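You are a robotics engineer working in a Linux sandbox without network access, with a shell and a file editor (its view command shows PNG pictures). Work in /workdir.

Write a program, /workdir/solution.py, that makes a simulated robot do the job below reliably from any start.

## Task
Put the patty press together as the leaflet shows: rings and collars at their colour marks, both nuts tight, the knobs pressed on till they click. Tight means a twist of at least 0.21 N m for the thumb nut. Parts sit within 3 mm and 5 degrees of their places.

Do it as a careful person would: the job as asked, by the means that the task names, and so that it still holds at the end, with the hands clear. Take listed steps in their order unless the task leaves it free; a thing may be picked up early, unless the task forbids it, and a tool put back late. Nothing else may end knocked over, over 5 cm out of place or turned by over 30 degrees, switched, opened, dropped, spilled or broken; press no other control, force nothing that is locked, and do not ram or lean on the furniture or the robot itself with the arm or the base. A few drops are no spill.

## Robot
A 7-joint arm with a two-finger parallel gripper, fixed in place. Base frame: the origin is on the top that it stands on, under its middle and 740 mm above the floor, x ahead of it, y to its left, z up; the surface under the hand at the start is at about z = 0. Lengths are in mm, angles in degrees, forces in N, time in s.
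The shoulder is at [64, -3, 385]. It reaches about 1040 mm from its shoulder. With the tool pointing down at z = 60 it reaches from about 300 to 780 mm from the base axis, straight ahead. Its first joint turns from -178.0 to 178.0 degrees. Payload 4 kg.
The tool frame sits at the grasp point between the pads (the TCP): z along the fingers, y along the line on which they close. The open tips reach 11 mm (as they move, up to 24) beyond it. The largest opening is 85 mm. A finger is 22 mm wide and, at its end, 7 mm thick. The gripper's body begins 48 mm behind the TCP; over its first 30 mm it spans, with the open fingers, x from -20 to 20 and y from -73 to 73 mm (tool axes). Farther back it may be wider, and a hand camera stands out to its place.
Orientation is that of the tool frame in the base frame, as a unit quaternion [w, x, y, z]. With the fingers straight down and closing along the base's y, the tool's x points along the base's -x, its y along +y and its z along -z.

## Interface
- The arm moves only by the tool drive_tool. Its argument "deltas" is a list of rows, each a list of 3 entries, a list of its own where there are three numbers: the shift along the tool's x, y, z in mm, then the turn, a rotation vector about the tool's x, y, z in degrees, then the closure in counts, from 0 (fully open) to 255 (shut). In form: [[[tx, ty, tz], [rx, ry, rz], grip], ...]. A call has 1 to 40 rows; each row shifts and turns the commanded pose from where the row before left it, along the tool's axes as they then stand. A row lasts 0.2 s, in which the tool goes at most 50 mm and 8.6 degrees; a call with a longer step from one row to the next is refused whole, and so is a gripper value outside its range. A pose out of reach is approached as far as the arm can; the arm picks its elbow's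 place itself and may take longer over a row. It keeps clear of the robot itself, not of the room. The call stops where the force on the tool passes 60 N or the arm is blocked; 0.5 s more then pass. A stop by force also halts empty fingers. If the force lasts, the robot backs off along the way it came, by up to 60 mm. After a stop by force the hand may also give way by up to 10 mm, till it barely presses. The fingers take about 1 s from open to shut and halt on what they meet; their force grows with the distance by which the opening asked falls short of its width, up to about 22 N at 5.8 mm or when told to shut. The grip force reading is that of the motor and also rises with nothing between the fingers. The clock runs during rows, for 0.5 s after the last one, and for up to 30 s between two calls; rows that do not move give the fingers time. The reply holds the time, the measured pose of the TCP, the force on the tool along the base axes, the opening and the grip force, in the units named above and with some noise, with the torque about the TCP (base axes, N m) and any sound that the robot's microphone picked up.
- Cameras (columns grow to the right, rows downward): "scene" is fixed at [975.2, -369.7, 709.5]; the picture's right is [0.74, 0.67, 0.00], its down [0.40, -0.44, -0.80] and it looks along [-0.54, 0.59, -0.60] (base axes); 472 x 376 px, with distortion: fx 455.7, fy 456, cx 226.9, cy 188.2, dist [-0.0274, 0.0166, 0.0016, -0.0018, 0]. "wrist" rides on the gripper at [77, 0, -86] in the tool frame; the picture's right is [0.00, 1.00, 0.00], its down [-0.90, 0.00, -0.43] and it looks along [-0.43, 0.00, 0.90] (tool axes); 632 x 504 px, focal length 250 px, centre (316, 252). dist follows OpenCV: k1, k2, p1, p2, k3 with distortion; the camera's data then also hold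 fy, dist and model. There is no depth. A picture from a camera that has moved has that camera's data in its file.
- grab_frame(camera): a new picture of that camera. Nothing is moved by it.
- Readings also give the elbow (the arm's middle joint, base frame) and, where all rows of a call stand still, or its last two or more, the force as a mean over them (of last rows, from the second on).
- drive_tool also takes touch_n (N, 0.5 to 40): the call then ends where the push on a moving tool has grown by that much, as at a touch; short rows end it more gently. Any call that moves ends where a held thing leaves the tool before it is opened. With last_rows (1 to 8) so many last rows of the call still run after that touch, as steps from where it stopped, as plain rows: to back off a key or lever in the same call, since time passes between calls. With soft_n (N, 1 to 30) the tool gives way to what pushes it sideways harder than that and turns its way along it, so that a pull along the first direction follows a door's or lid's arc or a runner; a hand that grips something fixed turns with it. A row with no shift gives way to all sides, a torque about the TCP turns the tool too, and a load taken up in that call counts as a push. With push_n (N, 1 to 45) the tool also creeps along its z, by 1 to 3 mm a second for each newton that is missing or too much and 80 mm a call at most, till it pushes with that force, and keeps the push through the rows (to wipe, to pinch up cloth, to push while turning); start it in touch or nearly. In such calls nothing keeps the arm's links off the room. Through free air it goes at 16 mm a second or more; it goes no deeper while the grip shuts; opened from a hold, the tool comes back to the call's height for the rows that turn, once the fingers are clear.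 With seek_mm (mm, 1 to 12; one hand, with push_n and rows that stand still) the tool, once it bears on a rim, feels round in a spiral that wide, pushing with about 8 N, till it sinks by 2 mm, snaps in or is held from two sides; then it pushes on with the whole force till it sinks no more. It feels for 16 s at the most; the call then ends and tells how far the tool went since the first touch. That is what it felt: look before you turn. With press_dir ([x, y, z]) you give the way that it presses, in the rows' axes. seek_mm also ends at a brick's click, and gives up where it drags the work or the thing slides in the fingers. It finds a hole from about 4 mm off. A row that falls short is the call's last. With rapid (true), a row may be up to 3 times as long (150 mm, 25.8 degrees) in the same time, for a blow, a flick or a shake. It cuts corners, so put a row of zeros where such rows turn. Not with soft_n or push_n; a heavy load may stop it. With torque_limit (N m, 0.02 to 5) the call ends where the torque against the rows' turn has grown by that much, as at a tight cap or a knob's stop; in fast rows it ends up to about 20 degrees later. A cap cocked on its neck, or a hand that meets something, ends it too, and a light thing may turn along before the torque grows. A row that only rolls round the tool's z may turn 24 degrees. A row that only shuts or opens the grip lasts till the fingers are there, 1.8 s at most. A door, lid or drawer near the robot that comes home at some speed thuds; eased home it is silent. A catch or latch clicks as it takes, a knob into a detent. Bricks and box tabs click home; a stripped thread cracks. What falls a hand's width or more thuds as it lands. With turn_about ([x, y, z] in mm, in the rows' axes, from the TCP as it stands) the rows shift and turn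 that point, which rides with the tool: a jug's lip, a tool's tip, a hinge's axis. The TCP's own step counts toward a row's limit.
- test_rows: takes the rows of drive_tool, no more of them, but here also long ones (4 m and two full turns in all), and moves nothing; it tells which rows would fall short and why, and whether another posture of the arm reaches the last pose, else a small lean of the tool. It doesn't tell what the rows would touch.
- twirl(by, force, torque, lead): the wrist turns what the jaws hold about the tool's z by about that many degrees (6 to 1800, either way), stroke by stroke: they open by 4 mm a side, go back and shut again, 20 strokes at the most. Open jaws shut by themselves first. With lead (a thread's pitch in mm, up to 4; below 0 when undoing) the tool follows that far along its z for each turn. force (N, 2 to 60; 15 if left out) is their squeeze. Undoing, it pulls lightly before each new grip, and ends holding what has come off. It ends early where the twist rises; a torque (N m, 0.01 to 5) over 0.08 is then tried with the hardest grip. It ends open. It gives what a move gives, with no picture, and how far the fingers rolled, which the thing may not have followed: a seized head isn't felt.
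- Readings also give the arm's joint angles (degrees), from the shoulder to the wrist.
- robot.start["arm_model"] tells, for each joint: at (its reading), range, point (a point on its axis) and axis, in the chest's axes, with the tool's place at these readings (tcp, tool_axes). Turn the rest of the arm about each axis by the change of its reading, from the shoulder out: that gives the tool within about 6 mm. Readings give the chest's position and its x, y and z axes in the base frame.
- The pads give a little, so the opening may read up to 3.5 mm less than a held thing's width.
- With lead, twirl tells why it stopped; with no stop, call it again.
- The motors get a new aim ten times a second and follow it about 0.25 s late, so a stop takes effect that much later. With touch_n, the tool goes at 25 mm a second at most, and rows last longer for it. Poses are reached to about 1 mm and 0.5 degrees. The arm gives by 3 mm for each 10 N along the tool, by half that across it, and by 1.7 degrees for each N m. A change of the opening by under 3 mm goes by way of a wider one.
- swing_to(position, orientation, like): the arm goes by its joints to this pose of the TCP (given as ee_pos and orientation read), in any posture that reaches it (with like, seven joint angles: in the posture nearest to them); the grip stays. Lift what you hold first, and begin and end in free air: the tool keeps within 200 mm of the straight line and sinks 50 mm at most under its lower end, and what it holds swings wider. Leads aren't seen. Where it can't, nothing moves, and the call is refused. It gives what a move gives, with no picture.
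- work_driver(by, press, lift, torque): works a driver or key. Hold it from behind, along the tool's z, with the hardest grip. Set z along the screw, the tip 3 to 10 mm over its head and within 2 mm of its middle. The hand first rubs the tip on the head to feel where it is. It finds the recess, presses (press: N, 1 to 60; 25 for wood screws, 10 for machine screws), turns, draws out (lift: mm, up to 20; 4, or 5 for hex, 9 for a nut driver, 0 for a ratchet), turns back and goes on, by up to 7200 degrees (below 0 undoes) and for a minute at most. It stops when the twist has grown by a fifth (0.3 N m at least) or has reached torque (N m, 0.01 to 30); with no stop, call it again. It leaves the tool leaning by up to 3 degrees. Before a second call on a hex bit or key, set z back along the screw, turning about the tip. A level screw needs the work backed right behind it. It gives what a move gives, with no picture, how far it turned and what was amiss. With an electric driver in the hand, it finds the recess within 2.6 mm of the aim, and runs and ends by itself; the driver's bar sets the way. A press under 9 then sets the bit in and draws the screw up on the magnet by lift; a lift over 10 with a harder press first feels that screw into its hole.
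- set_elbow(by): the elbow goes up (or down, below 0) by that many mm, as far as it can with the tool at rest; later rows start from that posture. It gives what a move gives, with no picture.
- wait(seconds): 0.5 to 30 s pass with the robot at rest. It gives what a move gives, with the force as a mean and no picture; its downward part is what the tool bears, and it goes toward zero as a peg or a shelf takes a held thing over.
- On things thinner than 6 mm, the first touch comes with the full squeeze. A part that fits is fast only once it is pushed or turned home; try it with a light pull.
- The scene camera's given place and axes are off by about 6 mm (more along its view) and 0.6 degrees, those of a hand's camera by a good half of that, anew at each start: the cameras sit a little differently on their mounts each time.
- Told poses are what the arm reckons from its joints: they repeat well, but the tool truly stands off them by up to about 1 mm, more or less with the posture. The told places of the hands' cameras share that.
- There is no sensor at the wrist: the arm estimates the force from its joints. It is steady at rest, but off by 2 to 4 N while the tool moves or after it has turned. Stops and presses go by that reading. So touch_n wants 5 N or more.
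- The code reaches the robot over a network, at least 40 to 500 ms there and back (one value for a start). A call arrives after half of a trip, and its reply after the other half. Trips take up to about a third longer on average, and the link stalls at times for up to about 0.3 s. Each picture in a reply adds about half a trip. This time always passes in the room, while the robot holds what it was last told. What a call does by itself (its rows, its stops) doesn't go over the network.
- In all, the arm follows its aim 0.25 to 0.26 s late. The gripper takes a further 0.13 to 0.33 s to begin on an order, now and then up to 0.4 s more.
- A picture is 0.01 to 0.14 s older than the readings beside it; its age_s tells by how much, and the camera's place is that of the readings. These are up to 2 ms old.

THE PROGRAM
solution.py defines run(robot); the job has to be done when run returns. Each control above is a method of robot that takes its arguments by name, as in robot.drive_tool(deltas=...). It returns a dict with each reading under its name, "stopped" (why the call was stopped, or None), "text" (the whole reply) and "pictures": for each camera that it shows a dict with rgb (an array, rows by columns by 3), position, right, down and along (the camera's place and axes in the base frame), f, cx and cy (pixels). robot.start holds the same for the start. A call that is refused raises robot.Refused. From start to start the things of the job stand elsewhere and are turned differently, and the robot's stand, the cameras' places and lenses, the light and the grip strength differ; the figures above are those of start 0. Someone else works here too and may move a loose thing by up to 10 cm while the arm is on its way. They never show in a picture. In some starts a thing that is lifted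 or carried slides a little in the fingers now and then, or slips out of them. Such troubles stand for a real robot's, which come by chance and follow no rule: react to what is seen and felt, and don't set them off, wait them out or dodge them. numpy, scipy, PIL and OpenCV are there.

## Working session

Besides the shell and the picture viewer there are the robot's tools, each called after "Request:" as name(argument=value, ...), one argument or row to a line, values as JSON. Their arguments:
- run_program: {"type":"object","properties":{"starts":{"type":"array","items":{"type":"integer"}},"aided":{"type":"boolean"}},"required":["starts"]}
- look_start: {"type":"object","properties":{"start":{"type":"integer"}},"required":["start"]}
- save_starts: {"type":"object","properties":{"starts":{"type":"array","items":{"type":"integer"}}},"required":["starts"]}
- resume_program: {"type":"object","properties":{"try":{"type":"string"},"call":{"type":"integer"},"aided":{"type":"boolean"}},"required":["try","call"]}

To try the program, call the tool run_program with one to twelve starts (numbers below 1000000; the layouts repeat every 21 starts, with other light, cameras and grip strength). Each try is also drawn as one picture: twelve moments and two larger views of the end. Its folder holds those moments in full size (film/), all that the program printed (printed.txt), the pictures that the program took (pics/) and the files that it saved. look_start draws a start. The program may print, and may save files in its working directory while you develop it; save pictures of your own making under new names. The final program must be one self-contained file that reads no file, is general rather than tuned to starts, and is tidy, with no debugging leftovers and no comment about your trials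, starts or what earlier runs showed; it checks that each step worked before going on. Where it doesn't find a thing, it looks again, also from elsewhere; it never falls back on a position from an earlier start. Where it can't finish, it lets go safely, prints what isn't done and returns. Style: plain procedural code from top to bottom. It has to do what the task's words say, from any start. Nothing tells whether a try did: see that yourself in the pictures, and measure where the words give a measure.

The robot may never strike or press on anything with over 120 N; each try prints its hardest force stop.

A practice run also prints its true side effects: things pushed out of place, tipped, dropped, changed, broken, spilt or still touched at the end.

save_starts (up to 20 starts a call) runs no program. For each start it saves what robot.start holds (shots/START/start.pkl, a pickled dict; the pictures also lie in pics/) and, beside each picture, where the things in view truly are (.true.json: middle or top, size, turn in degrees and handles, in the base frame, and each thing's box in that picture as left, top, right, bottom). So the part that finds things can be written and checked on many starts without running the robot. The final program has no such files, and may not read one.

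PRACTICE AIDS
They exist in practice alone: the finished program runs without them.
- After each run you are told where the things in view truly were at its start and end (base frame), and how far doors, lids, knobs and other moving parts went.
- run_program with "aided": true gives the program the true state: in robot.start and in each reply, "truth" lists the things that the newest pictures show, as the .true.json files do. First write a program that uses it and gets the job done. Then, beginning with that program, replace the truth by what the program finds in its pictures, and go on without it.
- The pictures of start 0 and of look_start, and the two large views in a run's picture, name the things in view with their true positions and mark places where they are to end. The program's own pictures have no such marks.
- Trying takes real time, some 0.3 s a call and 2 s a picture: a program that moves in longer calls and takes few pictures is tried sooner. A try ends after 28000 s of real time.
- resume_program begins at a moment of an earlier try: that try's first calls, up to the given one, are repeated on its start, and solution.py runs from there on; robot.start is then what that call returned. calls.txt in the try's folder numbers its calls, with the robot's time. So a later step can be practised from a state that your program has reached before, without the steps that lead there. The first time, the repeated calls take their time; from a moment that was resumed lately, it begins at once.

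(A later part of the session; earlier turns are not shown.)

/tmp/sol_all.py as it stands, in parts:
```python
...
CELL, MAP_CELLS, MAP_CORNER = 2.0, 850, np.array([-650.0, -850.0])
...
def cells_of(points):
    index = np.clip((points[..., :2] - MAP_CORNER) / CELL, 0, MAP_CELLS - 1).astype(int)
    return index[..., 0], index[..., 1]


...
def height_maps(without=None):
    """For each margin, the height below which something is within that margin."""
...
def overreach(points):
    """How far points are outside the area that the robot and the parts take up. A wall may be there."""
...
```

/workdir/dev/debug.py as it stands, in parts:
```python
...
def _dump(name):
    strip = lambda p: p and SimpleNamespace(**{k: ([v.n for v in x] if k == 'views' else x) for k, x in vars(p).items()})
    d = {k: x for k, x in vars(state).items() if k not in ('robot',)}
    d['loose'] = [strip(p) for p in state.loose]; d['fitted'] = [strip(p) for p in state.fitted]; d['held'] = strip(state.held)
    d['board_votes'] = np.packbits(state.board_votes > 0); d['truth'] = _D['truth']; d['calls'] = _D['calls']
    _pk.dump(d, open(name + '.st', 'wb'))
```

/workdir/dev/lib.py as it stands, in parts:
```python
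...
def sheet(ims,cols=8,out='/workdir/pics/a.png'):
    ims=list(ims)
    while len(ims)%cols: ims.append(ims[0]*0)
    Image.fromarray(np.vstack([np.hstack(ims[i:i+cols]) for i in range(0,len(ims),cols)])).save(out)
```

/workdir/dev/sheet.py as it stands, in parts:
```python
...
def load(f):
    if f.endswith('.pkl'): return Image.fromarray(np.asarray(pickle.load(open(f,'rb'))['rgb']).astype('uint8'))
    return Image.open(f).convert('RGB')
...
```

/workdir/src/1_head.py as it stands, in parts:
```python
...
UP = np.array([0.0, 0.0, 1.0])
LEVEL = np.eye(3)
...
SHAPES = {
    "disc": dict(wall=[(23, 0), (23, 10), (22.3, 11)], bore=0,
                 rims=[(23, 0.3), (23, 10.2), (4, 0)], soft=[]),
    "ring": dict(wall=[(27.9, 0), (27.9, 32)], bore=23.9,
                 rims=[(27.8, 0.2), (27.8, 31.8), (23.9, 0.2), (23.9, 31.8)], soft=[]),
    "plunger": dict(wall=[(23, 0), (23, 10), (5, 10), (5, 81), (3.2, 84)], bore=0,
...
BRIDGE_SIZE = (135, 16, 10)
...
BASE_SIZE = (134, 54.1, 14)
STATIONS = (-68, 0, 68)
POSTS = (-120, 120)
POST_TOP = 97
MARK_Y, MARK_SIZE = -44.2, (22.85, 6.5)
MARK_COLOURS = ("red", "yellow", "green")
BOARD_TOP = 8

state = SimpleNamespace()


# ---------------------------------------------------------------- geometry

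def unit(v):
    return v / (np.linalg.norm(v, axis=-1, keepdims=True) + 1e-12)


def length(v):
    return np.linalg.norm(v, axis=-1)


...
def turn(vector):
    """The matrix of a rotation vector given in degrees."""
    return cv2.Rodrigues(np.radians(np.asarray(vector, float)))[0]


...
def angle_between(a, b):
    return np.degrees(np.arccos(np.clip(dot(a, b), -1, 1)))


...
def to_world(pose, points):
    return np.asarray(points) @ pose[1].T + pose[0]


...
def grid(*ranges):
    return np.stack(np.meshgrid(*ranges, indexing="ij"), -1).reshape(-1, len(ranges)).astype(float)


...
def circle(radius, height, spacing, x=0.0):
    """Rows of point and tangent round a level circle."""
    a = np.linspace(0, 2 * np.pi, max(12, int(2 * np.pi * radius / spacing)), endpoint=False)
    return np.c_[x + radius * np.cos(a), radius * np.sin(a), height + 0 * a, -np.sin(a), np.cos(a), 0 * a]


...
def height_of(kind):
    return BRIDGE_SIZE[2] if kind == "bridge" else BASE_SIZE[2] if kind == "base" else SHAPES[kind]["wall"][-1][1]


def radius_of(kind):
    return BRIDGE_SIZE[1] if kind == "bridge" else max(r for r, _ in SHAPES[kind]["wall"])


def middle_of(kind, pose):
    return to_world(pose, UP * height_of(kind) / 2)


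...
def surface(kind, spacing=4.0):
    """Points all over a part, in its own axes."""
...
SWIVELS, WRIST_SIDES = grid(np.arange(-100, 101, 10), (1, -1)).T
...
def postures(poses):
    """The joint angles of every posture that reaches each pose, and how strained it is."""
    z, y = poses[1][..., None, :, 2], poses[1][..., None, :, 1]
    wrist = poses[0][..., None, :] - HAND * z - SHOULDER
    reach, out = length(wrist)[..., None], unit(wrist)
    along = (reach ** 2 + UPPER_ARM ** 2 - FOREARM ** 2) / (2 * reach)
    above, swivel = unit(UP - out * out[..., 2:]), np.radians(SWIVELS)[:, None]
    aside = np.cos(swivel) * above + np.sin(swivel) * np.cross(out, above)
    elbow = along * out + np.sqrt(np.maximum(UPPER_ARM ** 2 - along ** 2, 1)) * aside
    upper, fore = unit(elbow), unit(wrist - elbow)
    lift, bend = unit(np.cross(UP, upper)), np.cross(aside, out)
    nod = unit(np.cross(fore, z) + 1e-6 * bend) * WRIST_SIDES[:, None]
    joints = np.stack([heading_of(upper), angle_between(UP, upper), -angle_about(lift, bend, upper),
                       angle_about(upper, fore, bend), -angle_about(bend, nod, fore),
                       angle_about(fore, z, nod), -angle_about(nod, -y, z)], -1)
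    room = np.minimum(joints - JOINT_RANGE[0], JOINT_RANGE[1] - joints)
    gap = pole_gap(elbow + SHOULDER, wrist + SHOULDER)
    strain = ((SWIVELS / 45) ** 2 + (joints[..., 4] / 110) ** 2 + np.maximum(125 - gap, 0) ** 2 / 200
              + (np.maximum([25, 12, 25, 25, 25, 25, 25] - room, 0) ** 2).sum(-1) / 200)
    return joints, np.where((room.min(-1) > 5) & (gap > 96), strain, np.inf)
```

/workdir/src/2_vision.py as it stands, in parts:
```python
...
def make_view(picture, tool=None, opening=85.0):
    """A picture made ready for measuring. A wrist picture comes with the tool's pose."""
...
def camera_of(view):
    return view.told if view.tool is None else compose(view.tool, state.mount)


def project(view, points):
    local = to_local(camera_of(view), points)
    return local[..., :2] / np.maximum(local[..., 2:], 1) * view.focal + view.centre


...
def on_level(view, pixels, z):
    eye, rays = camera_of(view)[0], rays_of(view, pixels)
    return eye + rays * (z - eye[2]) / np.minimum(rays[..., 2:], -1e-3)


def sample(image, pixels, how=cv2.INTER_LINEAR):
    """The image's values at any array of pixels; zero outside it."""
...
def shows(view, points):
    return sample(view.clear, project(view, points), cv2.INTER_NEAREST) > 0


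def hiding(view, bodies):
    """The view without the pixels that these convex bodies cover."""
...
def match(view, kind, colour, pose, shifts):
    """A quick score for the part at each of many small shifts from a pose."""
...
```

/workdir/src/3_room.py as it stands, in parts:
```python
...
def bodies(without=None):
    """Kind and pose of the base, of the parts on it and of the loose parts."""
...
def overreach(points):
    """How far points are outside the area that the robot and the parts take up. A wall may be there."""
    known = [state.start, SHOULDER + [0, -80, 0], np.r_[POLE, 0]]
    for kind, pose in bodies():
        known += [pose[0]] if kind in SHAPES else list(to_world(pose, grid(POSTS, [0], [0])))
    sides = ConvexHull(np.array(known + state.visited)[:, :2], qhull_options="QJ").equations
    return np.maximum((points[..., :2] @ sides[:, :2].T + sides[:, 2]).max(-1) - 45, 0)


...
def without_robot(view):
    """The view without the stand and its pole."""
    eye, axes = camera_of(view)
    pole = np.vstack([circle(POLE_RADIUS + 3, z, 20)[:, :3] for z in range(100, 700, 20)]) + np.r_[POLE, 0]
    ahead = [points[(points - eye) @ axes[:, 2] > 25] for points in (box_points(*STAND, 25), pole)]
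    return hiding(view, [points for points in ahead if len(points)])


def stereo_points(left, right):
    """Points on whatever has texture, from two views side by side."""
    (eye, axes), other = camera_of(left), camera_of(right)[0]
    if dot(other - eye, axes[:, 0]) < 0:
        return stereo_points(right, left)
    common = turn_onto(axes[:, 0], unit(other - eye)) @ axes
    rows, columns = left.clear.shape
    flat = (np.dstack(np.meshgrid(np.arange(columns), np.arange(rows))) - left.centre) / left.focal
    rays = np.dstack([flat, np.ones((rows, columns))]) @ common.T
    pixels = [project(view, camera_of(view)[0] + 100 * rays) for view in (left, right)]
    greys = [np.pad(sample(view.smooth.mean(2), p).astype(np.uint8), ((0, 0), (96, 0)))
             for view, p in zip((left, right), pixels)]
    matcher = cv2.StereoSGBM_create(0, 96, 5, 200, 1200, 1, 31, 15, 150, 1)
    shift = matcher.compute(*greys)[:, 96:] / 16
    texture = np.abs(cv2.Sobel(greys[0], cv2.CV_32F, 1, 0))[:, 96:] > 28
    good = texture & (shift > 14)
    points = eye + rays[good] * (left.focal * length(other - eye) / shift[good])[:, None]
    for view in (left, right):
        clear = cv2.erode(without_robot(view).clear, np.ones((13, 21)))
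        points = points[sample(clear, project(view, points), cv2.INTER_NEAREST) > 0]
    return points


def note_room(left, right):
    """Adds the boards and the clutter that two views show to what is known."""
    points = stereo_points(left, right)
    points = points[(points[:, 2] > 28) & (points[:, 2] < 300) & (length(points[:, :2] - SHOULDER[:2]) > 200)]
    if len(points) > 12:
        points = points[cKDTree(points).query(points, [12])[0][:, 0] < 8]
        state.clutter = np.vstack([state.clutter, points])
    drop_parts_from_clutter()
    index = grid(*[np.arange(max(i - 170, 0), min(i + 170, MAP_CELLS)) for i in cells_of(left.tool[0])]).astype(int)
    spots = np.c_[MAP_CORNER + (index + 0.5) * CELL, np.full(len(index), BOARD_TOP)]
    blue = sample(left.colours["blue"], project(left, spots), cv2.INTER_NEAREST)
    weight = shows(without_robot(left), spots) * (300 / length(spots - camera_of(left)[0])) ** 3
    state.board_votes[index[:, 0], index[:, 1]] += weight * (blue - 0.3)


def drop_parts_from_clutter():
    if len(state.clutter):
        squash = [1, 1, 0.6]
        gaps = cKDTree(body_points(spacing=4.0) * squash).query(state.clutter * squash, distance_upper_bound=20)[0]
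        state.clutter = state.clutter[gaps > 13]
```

Request:
run_program(
  starts=[12,18,19,22],
  aided=true,
)

```text
start 12: the program ran to its end; ended at 74 s after 48 calls; force stops 0; side effects: none; picture: runs/014_start12/film.png
truly, at the start (base frame, mm): press base middle [105.0, 320.0, 49.0], turned 139.0 degrees; red mould ring middle [-70.0, 439.0, 16.0], turned 12.0 degrees; press plunger middle [-310.0, 73.0, 42.0], turned 179.0 degrees; red stem collar middle [282.0, 525.0, 11.0], turned -164.0 degrees; mould disc middle [-107.0, 295.0, 14.0], turned 163.0 degrees; press plunger middle [-321.0, 327.0, 50.0], turned -171.0 degrees; yellow stem collar middle [286.0, 617.0, 15.0], turned 29.0 degrees; mould disc middle [-1.0, 279.0, 6.0], turned 139.0 degrees; press plunger middle [-33.0, 524.0, 42.0], turned 61.0 degrees; green stem collar middle [232.0, 479.0, 11.0], turned 140.0 degrees; spacer sleeve middle [47.0, 539.0, 29.0], turned 53.0 degrees; spacer sleeve middle [367.0, 534.0, 29.0], turned 80.0 degrees; press bridge middle [283.0, 742.0, 25.0], turned 135.0 degrees; plunger knob middle [180.0, 536.0, 21.0], turned -25.0 degrees; plunger knob middle [217.0, 626.0, 21.0], turned 45.0 degrees; plunger knob middle [214.0, 701.0, 21.0], turned 22.0 degrees
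truly, at the end (base frame, mm): press base middle [105.0, 320.0, 49.0], turned 139.0 degrees; red mould ring middle [-70.0, 439.0, 16.0], turned 12.0 degrees; press plunger middle [-310.0, 73.0, 42.0], turned 179.0 degrees; red stem collar middle [282.0, 525.0, 11.0], turned -164.0 degrees; mould disc middle [-107.0, 295.0, 14.0], turned 163.0 degrees; yellow mould ring middle [-329.0, 211.0, 24.0], turned 87.0 degrees; press plunger middle [-321.0, 327.0, 50.0], turned -171.0 degrees; yellow stem collar middle [286.0, 617.0, 15.0], turned 29.0 degrees; mould disc middle [-1.0, 279.0, 6.0], turned 139.0 degrees; green mould ring middle [-184.0, 249.0, 24.0], turned -25.0 degrees; press plunger middle [-33.0, 524.0, 42.0], turned 61.0 degrees; green stem collar middle [232.0, 479.0, 11.0], turned 140.0 degrees; spacer sleeve middle [47.0, 539.0, 29.0], turned 53.0 degrees; spacer sleeve middle [367.0, 534.0, 29.0], turned 80.0 degrees; press bridge middle [283.0, 742.0, 25.0], turned 135.0 degrees; plunger knob middle [180.0, 536.0, 21.0], turned -25.0 degrees
base [104.4 320.   -0. ] 138.88 mount [ 74.9   0.5 -88.3] [-0.1 -0.1 -0.2] 25.6 3
7 11 14 16 16 16 16 73.5 9

start 18: the program ran to its end; ended at 64 s after 47 calls; force stops 0; side effects: none; picture: runs/014_start18/film.png
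truly, at the start (base frame, mm): press base middle [335.0, 355.0, 49.0], turned 0.0 degrees; mould disc middle [223.0, 225.0, 6.0], turned 48.0 degrees; red mould ring middle [122.0, 320.0, 24.0], turned 0.0 degrees; press plunger middle [-86.0, 441.0, 50.0], turned 162.0 degrees; red stem collar middle [574.0, 245.0, 15.0], turned 126.0 degrees; mould disc middle [278.0, 112.0, 6.0], turned -178.0 degrees; press plunger middle [42.0, 436.0, 50.0], turned 137.0 degrees; yellow stem collar middle [631.0, 194.0, 15.0], turned -94.0 degrees; mould disc middle [361.0, 225.0, 6.0], turned -104.0 degrees; press plunger middle [146.0, 443.0, 50.0], turned 70.0 degrees; green stem collar middle [541.0, 201.0, 15.0], turned 78.0 degrees; spacer sleeve middle [549.0, 550.0, 29.0], turned -101.0 degrees; spacer sleeve middle [479.0, 375.0, 21.0], turned 33.0 degrees; press bridge middle [725.0, 325.0, 25.0], turned 90.0 degrees; plunger knob middle [493.0, 297.0, 14.0], turned 71.0 degrees; plunger knob middle [610.0, 303.0, 21.0], turned 1.0 degrees
truly, at the end (base frame, mm): press base middle [335.0, 355.0, 49.0], turned 0.0 degrees; mould disc middle [223.0, 225.0, 6.0], turned 48.0 degrees; red mould ring middle [122.0, 320.0, 24.0], turned 0.0 degrees; press plunger middle [-86.0, 441.0, 50.0], turned 162.0 degrees; red stem collar middle [574.0, 245.0, 15.0], turned 126.0 degrees; mould disc middle [278.0, 112.0, 6.0], turned -178.0 degrees; yellow mould ring middle [-170.0, 362.0, 16.0], turned 21.0 degrees; press plunger middle [42.0, 436.0, 50.0], turned 137.0 degrees; yellow stem collar middle [631.0, 194.0, 15.0], turned -94.0 degrees; mould disc middle [361.0, 225.0, 6.0], turned -104.0 degrees; green mould ring middle [-17.0, 330.0, 24.0], turned -13.0 degrees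; press plunger middle [146.0, 443.0, 50.0], turned 70.0 degrees; green stem collar middle [541.0, 201.0, 15.0], turned 78.0 degrees; spacer sleeve middle [549.0, 550.0, 29.0], turned -101.0 degrees; spacer sleeve middle [479.0, 375.0, 21.0], turned 33.0 degrees; press bridge middle [725.0, 325.0, 25.0], turned 90.0 degrees
base [334.7 354.8  -0. ] -0.2 mount [ 76.   -0.4 -85.5] [ 0.2 -0.2  0.7] 26.4 3
7 11 15 15 17 17 17 63.4 9

start 19: the program ran to its end; ended at 57 s after 46 calls; force stops 0; side effects: none; picture: runs/014_start19/film.png
truly, at the start (base frame, mm): press base middle [403.0, 133.0, 49.0], turned -87.0 degrees; mould disc middle [-172.0, 449.0, 6.0], turned -67.0 degrees; red mould ring middle [237.0, 332.0, 16.0], turned -26.0 degrees; red stem collar middle [606.0, 159.0, 11.0], turned 173.0 degrees; mould disc middle [-48.0, 437.0, 14.0], turned -168.0 degrees; yellow mould ring middle [-52.0, 320.0, 24.0], turned 0.0 degrees; press plunger middle [42.0, 394.0, 50.0], turned 70.0 degrees; yellow stem collar middle [649.0, 216.0, 15.0], turned -3.0 degrees; mould disc middle [113.0, 374.0, 14.0], turned -83.0 degrees; green mould ring middle [35.0, 320.0, 24.0], turned 0.0 degrees; press plunger middle [252.0, 216.0, 42.0], turned 158.0 degrees; green stem collar middle [568.0, 172.0, 12.0], turned 5.0 degrees; spacer sleeve middle [801.0, 350.0, 29.0], turned 82.0 degrees; spacer sleeve middle [805.0, 395.0, 10.0], turned -93.0 degrees; press bridge middle [728.0, 317.0, 25.0], turned 87.0 degrees; plunger knob middle [537.0, 291.0, 21.0], turned -3.0 degrees
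truly, at the end (base frame, mm): press base middle [403.0, 133.0, 49.0], turned -87.0 degrees; mould disc middle [-172.0, 449.0, 6.0], turned -67.0 degrees; red mould ring middle [237.0, 332.0, 16.0], turned -26.0 degrees; press plunger middle [-151.0, 262.0, 42.0], turned -22.0 degrees; red stem collar middle [606.0, 159.0, 11.0], turned 173.0 degrees; mould disc middle [-48.0, 437.0, 14.0], turned -168.0 degrees; yellow mould ring middle [-52.0, 320.0, 24.0], turned 0.0 degrees; press plunger middle [42.0, 394.0, 50.0], turned 70.0 degrees; yellow stem collar middle [649.0, 216.0, 15.0], turned -3.0 degrees; mould disc middle [113.0, 374.0, 14.0], turned -83.0 degrees; green mould ring middle [35.0, 320.0, 24.0], turned 0.0 degrees; press plunger middle [252.0, 216.0, 42.0], turned 158.0 degrees; green stem collar middle [568.0, 172.0, 12.0], turned 5.0 degrees; spacer sleeve middle [801.0, 350.0, 29.0], turned 82.0 degrees; spacer sleeve middle [805.0, 395.0, 10.0], turned -93.0 degrees; press bridge middle [728.0, 317.0, 25.0], turned 87.0 degrees
base [403.3 133.    0. ] -86.72 mount [ 76.2  -4.  -83.1] [0.3 0.1 0.1] 23.0 3
3 6 7 7 7 12 14 56.8 9

start 22: the program ran to its end; ended at 80 s after 51 calls; force stops 0; side effects: none; picture: runs/014_start22/film.png
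truly, at the start (base frame, mm): press base middle [335.0, 355.0, 49.0], turned 0.0 degrees; mould disc middle [-161.0, 301.0, 6.0], turned 118.0 degrees; red mould ring middle [149.0, 288.0, 24.0], turned 113.0 degrees; red stem collar middle [607.0, 170.0, 11.0], turned 138.0 degrees; mould disc middle [279.0, 211.0, 6.0], turned -16.0 degrees; yellow mould ring middle [-56.0, 292.0, 24.0], turned 115.0 degrees; yellow stem collar middle [652.0, 242.0, 15.0], turned 15.0 degrees; mould disc middle [266.0, 120.0, 6.0], turned -57.0 degrees; green mould ring middle [39.0, 354.0, 24.0], turned -178.0 degrees; green stem collar middle [462.0, 190.0, 7.0], turned -174.0 degrees; spacer sleeve middle [350.0, 166.0, 29.0], turned -75.0 degrees; spacer sleeve middle [415.0, 243.0, 29.0], turned 136.0 degrees; press bridge middle [730.0, 331.0, 25.0], turned 93.0 degrees; plunger knob middle [519.0, 280.0, 21.0], turned 142.0 degrees; plunger knob middle [603.0, 289.0, 21.0], turned 3.0 degrees; plunger knob middle [664.0, 292.0, 21.0], turned 3.0 degrees
truly, at the end (base frame, mm): press base middle [335.0, 355.0, 49.0], turned 0.0 degrees; red mould ring middle [149.0, 288.0, 24.0], turned 113.0 degrees; press plunger middle [-170.0, 434.0, 42.0], turned 140.0 degrees; red stem collar middle [607.0, 170.0, 11.0], turned 138.0 degrees; mould disc middle [279.0, 211.0, 6.0], turned -16.0 degrees; yellow mould ring middle [-56.0, 292.0, 24.0], turned 115.0 degrees; press plunger middle [-74.0, 410.0, 50.0], turned -77.0 degrees; yellow stem collar middle [652.0, 242.0, 15.0], turned 15.0 degrees; mould disc middle [266.0, 120.0, 6.0], turned -57.0 degrees; green mould ring middle [39.0, 354.0, 24.0], turned -178.0 degrees; green stem collar middle [462.0, 190.0, 7.0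], turned -174.0 degrees; spacer sleeve middle [350.0, 166.0, 29.0], turned -75.0 degrees; spacer sleeve middle [415.0, 243.0, 29.0], turned 136.0 degrees; press bridge middle [730.0, 331.0, 25.0], turned 93.0 degrees; plunger knob middle [519.0, 280.0, 21.0], turned 142.0 degrees; plunger knob middle [603.0, 289.0, 21.0], turned 3.0 degrees
base [335.2 355.3   0. ] 0.06 mount [ 73.4   2.6 -86.9] [ 0.2  0.7 -0.1] 34.3 4
5 10 10 13 15 15 15 79.3 10
```

```bash
cd /workdir && cat >> dev/lib.py <<'EOF'

def loadview(run,n):
    d=pickle.load(open(f'{run}/v{n:03d}.pkl','rb'));p=d['picture'];p['rgb']=cv2.imdecode(p['rgb'],1)
    v=make_view(p,d['tool'],d['opening']);v.n=n;v.truth=d['truth'];return v
def R(tag): return sorted(glob.glob(f'/workdir/runs/{tag}'))[-1]
def loadstate(run,name='end',views=True):
    d=pickle.load(open(f'{run}/{name}.st','rb'));vars(state).update(d)
    state.board_votes=np.unpackbits(d['board_votes'])[:MAP_CELLS**2].reshape(MAP_CELLS,-1).astype('f4')
    C={}
    if views:
        for p in state.loose: p.views=[C.setdefault(n,None) or C.__setitem__(n,loadview(run,n)) or C[n] for n in p.views]
def allviews(run,n=999): return [loadview(run,k) for k in range(min(n,len(glob.glob(run+'/v???.pkl'))))]
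def mapim(V=()):
    H=height_maps()[2];im=cv2.applyColorMap((np.sqrt(H.clip(0,300)/300)*255).astype('uint8'),cv2.COLORMAP_TURBO)[...,::-1].copy()
    g=grid(np.arange(MAP_CELLS),np.arange(MAP_CELLS))*CELL+MAP_CORNER;o=overreach(g).reshape(H.shape);im[(o>0)&(o<3)]=200
    f=lambda p:tuple(int(i) for i in cells_of(p)[::-1])
    for v in V: cv2.line(im,f(v.tool[0]),f(camera_of(v)[0]),(255,255,255));cv2.putText(im,str(v.n),f(v.tool[0]),0,.4,(255,255,255))
    return im
EOF
cd dev && python3 - <<'EOF'
from lib import *
ims=[]
for s in (12,18,19,22):
    r=R(f'014_start{s}');loadstate(r);ims.append(mapim(allviews(r)[8::2])[:,370:]);print(len(state.clutter))
sheet(ims,4)
EOF
grep -v look ../runs/014_start22/log.txt | grep -v drive
```

```text
59947
49433
37912
51346
4/3   swing [306. 103. 239.] [-24  30 -68 126  37  55 152] dq 2   w 85.2
9/6   swing [329. 347. 160.] [ 40  38 -18 106  18  38 119] dq 1   w 85.2
14/10   swing [450. 298. 278.] [ 45  24   8 104  -1  39  85] dq 3   w 85.2
16/11   swing [329. 346. 160.] [ 62  37  15 107 -15  38  59] dq 0   w 85.2
24/15   swing [329. 347. 160.] [ 63  37  16 107 -16  38 -30] dq 0   w 85.2
33/19   swing [329. 346. 160.] [  64   37   17  107  -17   38 -119] dq 1   w 85.2
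39/23   swing [478. 184. 216.] [ 46  34  19 102   5  45 -86] dq 1   w 85.2
43/27   swing [664. 259. 230.] [ 28  42   0  86  22  29 -70] dq 0   w 85.2
49/31   swing [197. 263. 219.] [ 23  30 -37 118   6  49 -38] dq 3   w 85.2
55/35   swing [-44. 352. 241.] [ 54  30 -64 124  41  36  -2] dq 3   w 85.2
62/39   swing [-36. 342. 197.] [ 40  57 -65 114  24  46  73] dq 1   w 85.2
67/43   swing [234. 372. 243.] [ 31  42 -52  97  30  67  59] dq 1   w 85.2
70/44   swing [595. 390. 218.] [ 24  52 -25  66  25  55  98] dq 1   w 85.2
77/48   swing [426.  91. 224.] [-11  54 -66  99  52  87 160] dq 2   w 85.2
```

View /workdir/pics/a.png

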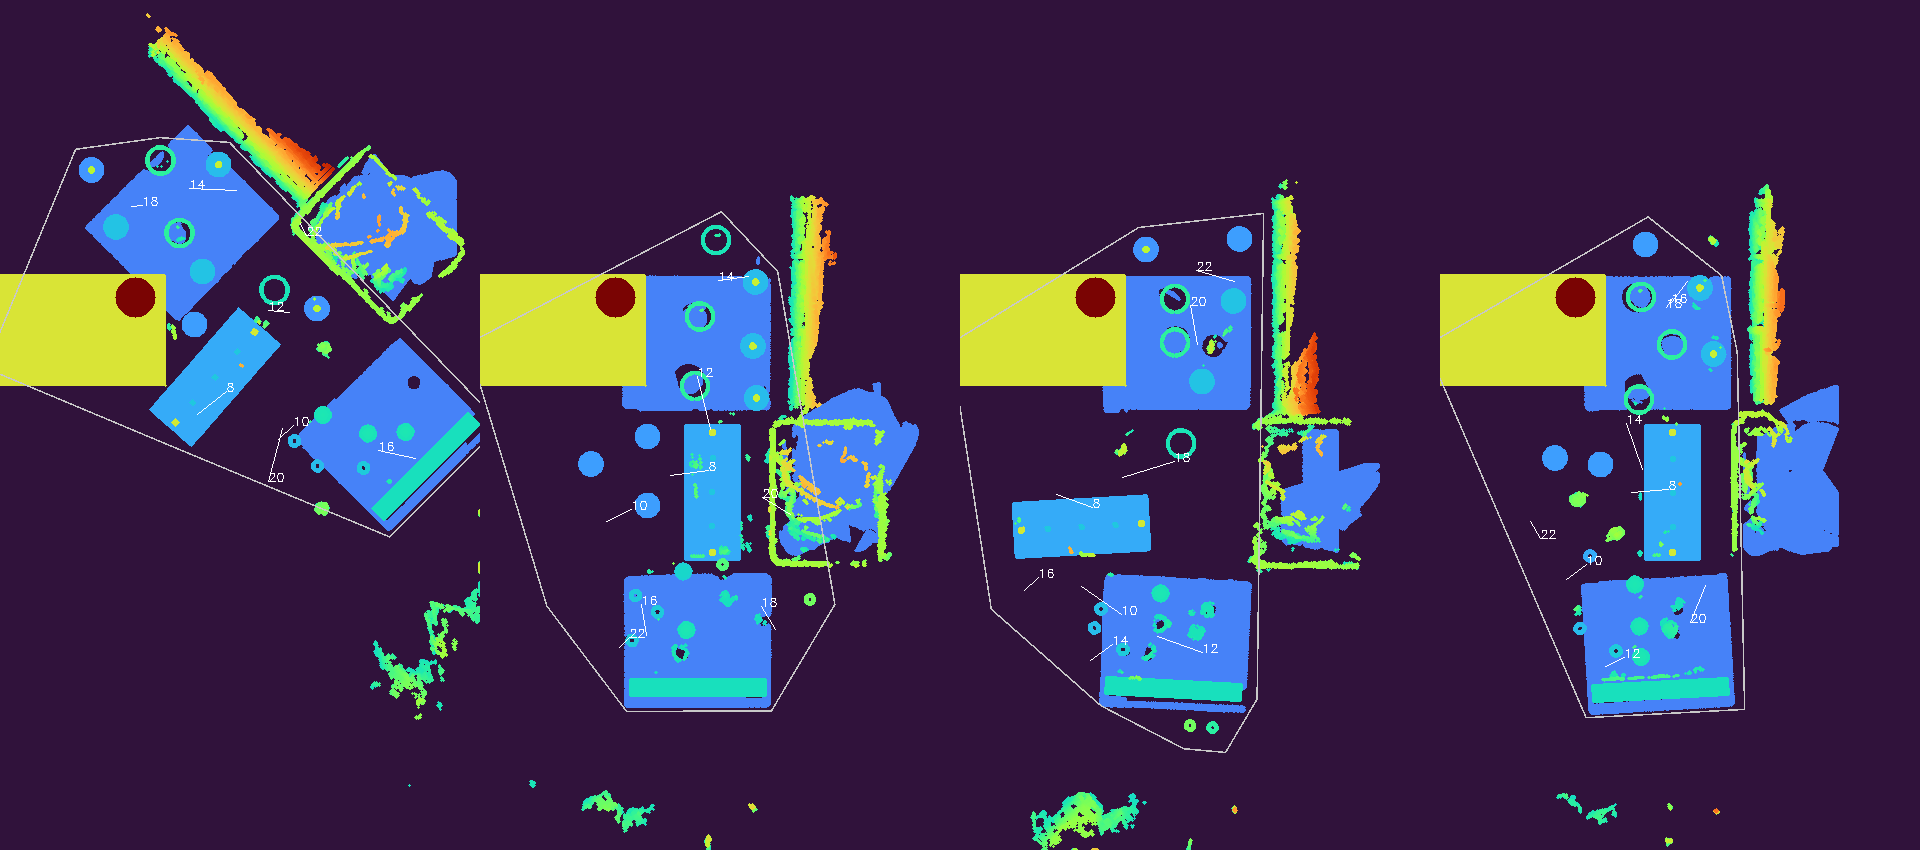

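```bash
cd /workdir && python3 - <<'EOF'
s=open('src/3_room.py').read()
s=s.replace("""    texture = np.abs(cv2.Sobel(greys[0], cv2.CV_32F, 1, 0))[:, 96:] > 28
    good = texture & (shift > 14)
""","""    across, down = (np.abs(cv2.Sobel(greys[0], cv2.CV_32F, *order))[:, 96:] for order in ((1, 0), (0, 1)))
    good = (across > 28) & (across > 0.45 * down) & (shift > 14)
""")
a=s.index("def drop_parts_from_clutter")
s=s[:a]+'''def drop_parts_from_clutter():
    for kind, pose in bodies():
        gaps = cKDTree(to_world(pose, surface(kind, 8.0))[:, :2]).query(state.clutter[:, :2], distance_upper_bound=30)[0]
        state.clutter = state.clutter[gaps > (14 if kind in SHAPES else 22)]


'''
s=s.replace("""        state.clutter = np.vstack([state.clutter, points])""","""        state.clutter = np.unique(np.vstack([state.clutter, np.round(points / 3) * 3]), axis=0)""")
s=s.replace("""    for kind, pose in bodies():
        known += [pose[0]] if kind in SHAPES else list(to_world(pose, grid(POSTS, [0], [0])))
""","""    extents = dict(base=grid(POSTS, (-50, 50), [0]), bridge=grid(POSTS, [0], [0]))
    for kind, pose in bodies():
        known += list(to_world(pose, extents.get(kind, [UP])))
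""")
open('src/3_room.py','w').write(s)
s=open('src/1_head.py').read()
s=s.replace("(SWIVELS / 45) ** 2","(SWIVELS / 30) ** 2")
s=s.replace('BOARD_TOP = 8\n','''BOARD_TOP = 8
SYMMETRIC = ("ring", "sleeve", "collar", "bridge")

# Kind, colour and number of the parts, in the order in which they are best told apart.
PARTS = ([("bridge", "black", 1)] + [("ring", colour, 1) for colour in MARK_COLOURS]
         + [("plunger", "pale", 3), ("disc", "pale", 3), ("sleeve", "pale", 2), ("nut", "black", 2), ("knob", "black", 3)]
         + [("collar", colour, 1) for colour in MARK_COLOURS])
''')
open('src/1_head.py','w').write(s)
EOF
cat > src/6_parts.py <<'EOF'
# ---------------------------------------------------------------- finding the parts

def unhidden(view, near=None, without=None):
    """The view without the robot, the base's marks and posts, and the other known parts."""
    covers = []
    for kind, pose in bodies(without):
        if kind == "base":
            pieces = [grid((x - 25, x + 25), (MARK_Y - 8, MARK_Y + 8), [BASE_SIZE[2]]) for x in STATIONS]
            pieces += [grid((x - 4, x + 4), (-4, 4), (BASE_SIZE[2], POST_TOP)) for x in POSTS]
        else:
            pieces = convex_pieces(kind)
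        if near is None or kind not in SHAPES or length(pose[0] - near) < 150:
            covers += [to_world(pose, piece) for piece in pieces]
    return hiding(without_robot(view), covers)


@lru_cache(None)
def convex_pieces(kind):
    if kind == "bridge":
        return [grid((-1, 1), (-1, 1), (0, 1)) * BRIDGE_SIZE]
    wall = SHAPES[kind]["wall"]
    return [np.vstack([circle(r, h, 6)[:, :3] for r, h in piece])
            for piece in ((wall[:2], wall[2:]) if kind == "plunger" else (wall,))]


def best_views(views, place, without=None, most=5):
    """A few near views in which a place shows, from directions as different as can be."""
    views = [view for view in views if shows(view, place) and length(camera_of(view)[0] - place) < 650]
    chosen = []
    while views and len(chosen) < most:
        rays = np.array([camera_of(view)[0] - place for view in views])
        apart = [angle_between(unit(rays), unit(camera_of(view)[0] - place)) for view in chosen]
        merit = (10 + np.min(apart + [np.full(len(rays), 30)], 0)) / length(rays) ** 2
        view = unhidden(views.pop(merit.argmax()), place, without)
        if shows(view, place + circle(8, 0, 6)[:, :3]).mean() > 0.4:
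            chosen.append(view)
    return chosen


def resting(kind, axes, middle, level):
    """The pose of a part with these axes that has its middle over a place and rests on a level."""
    place = middle - axes[:, 2] * height_of(kind) / 2
    return np.r_[place[:2], level - (np.vstack(convex_pieces(kind)) @ axes[2]).min()], axes


@lru_cache(None)
def attitudes(kind):
    """Many ways for a part to be turned, upright first."""
    if kind == "bridge":
        return [turn(UP * heading) for heading in np.arange(0, 180, 2.0)]
    spacing = dict(plunger=9, sleeve=12, collar=30).get(kind, 22.5)
    tilts = [0, 9, 18, 103] if kind == "plunger" else np.arange(0, 97 if kind in SYMMETRIC else 181, spacing)
    return [turn(UP * heading) @ turn([0, tilt, 0]) for tilt in tilts
            for heading in np.linspace(0, 360, 1 + int(360 / spacing * np.sin(np.radians(tilt))), endpoint=False)]


def likely_spots(view, kind, colour):
    """Places where the view shows the part's colour and edges that run all ways, best first."""
    eye = camera_of(view)[0]
    spots = grid(eye[0] + np.arange(-450, 450, 4), eye[1] + np.arange(-450, 450, 4), [30 if kind == "bridge" else 15])
    spots = spots.reshape(225, 225, 3)
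    pixels, distance = project(view, spots), length(spots - eye)
    field = view.field * view.clear[..., None]
    layers = cv2.GaussianBlur(np.dstack([field, length(field), view.colours[colour] & view.clear]), (0, 0), 1.5)
    size = (int(max(radius_of(kind), 14) / 4) * 2 + 3,) * 2
    layers = cv2.GaussianBlur(cv2.blur(sample(layers, pixels) * (distance < 560)[..., None], size), (0, 0), 1.5)
    score = layers[..., 3] if kind == "bridge" else layers[..., 2] - length(layers[..., :2])
    score = score * np.minimum(1, layers[..., 3] / 0.25) ** 2
    peaks = (score == cv2.dilate(score, np.ones(size))) & (score > 0.012)
    return spots[peaks][np.argsort(-score[peaks])]


def guesses_at(view, kind, colour, spot, turns):
    """The best match near a spot for each way of turning the part, as score and pose, best first."""
    eye = camera_of(view)[0]
    pace = 1.7 * (eye[2] - spot[2]) / view.focal
    reach = dict(plunger=30, sleeve=26).get(kind, 16)
    shifts = grid(*[np.arange(-reach, reach, pace)] * 2, [0])
    found = []
    for axes in turns:
        level = 20 if kind == "bridge" else BOARD_TOP / 2
        pose = resting(kind, axes, spot, level)
        heart = to_world(pose, UP * 8) if kind == "plunger" else middle_of(kind, pose)
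        pose = pose[0] + on_level(view, project(view, spot), heart[2]) - heart, axes
        if kind == "bridge":
            shifts = grid(np.arange(-135, 135, 2 * pace), np.arange(-9, 9, pace), [0]) @ axes.T
        scores = match(view, kind, colour, pose, shifts)
        found.append((scores.max(), (pose[0] + shifts[scores.argmax()], axes)))
    return sorted(found, key=lambda entry: -entry[0])


EOF
cd dev && cat > t5.py <<'EOF'
from lib import *
ims=[]
for s,ks in ((18,(2,14,16)),(19,(12,20)),(12,(12,))):
    r=R(f'014_start{s}');loadstate(r);state.loose=[]
    for k in ks:
        v=unhidden(loadview(r,k));im=(v.smooth*(0.5+0.5*v.clear[...,None])).astype('uint8');t=time.time()
        for kind,col,c in (('disc','pale',(255,0,255)),('sleeve','pale',(0,255,255)),('knob','black',(255,255,255)),('collar','red',(255,0,0)),('ring','yellow',(255,255,0))):
            for i,p in enumerate(likely_spots(v,kind,col)):
                u=project(v,p).astype(int);cv2.circle(im,tuple(u.tolist()),2,c,-1)
                g=guesses_at(v,kind,col,p,[LEVEL])[0][0]
                if g>.2:cv2.putText(im,f'{g*100:.0f}',(u[0]+4,u[1]+(10 if kind=='disc' else 0)),0,.36,c)
        print(time.time()-t);ims.append(im)
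sheet(ims,3)
EOF
python3 t5.py
```

```text
0.43052196502685547
0.4258854389190674
0.3571135997772217
0.3390054702758789
0.3429408073425293
0.300534725189209
```

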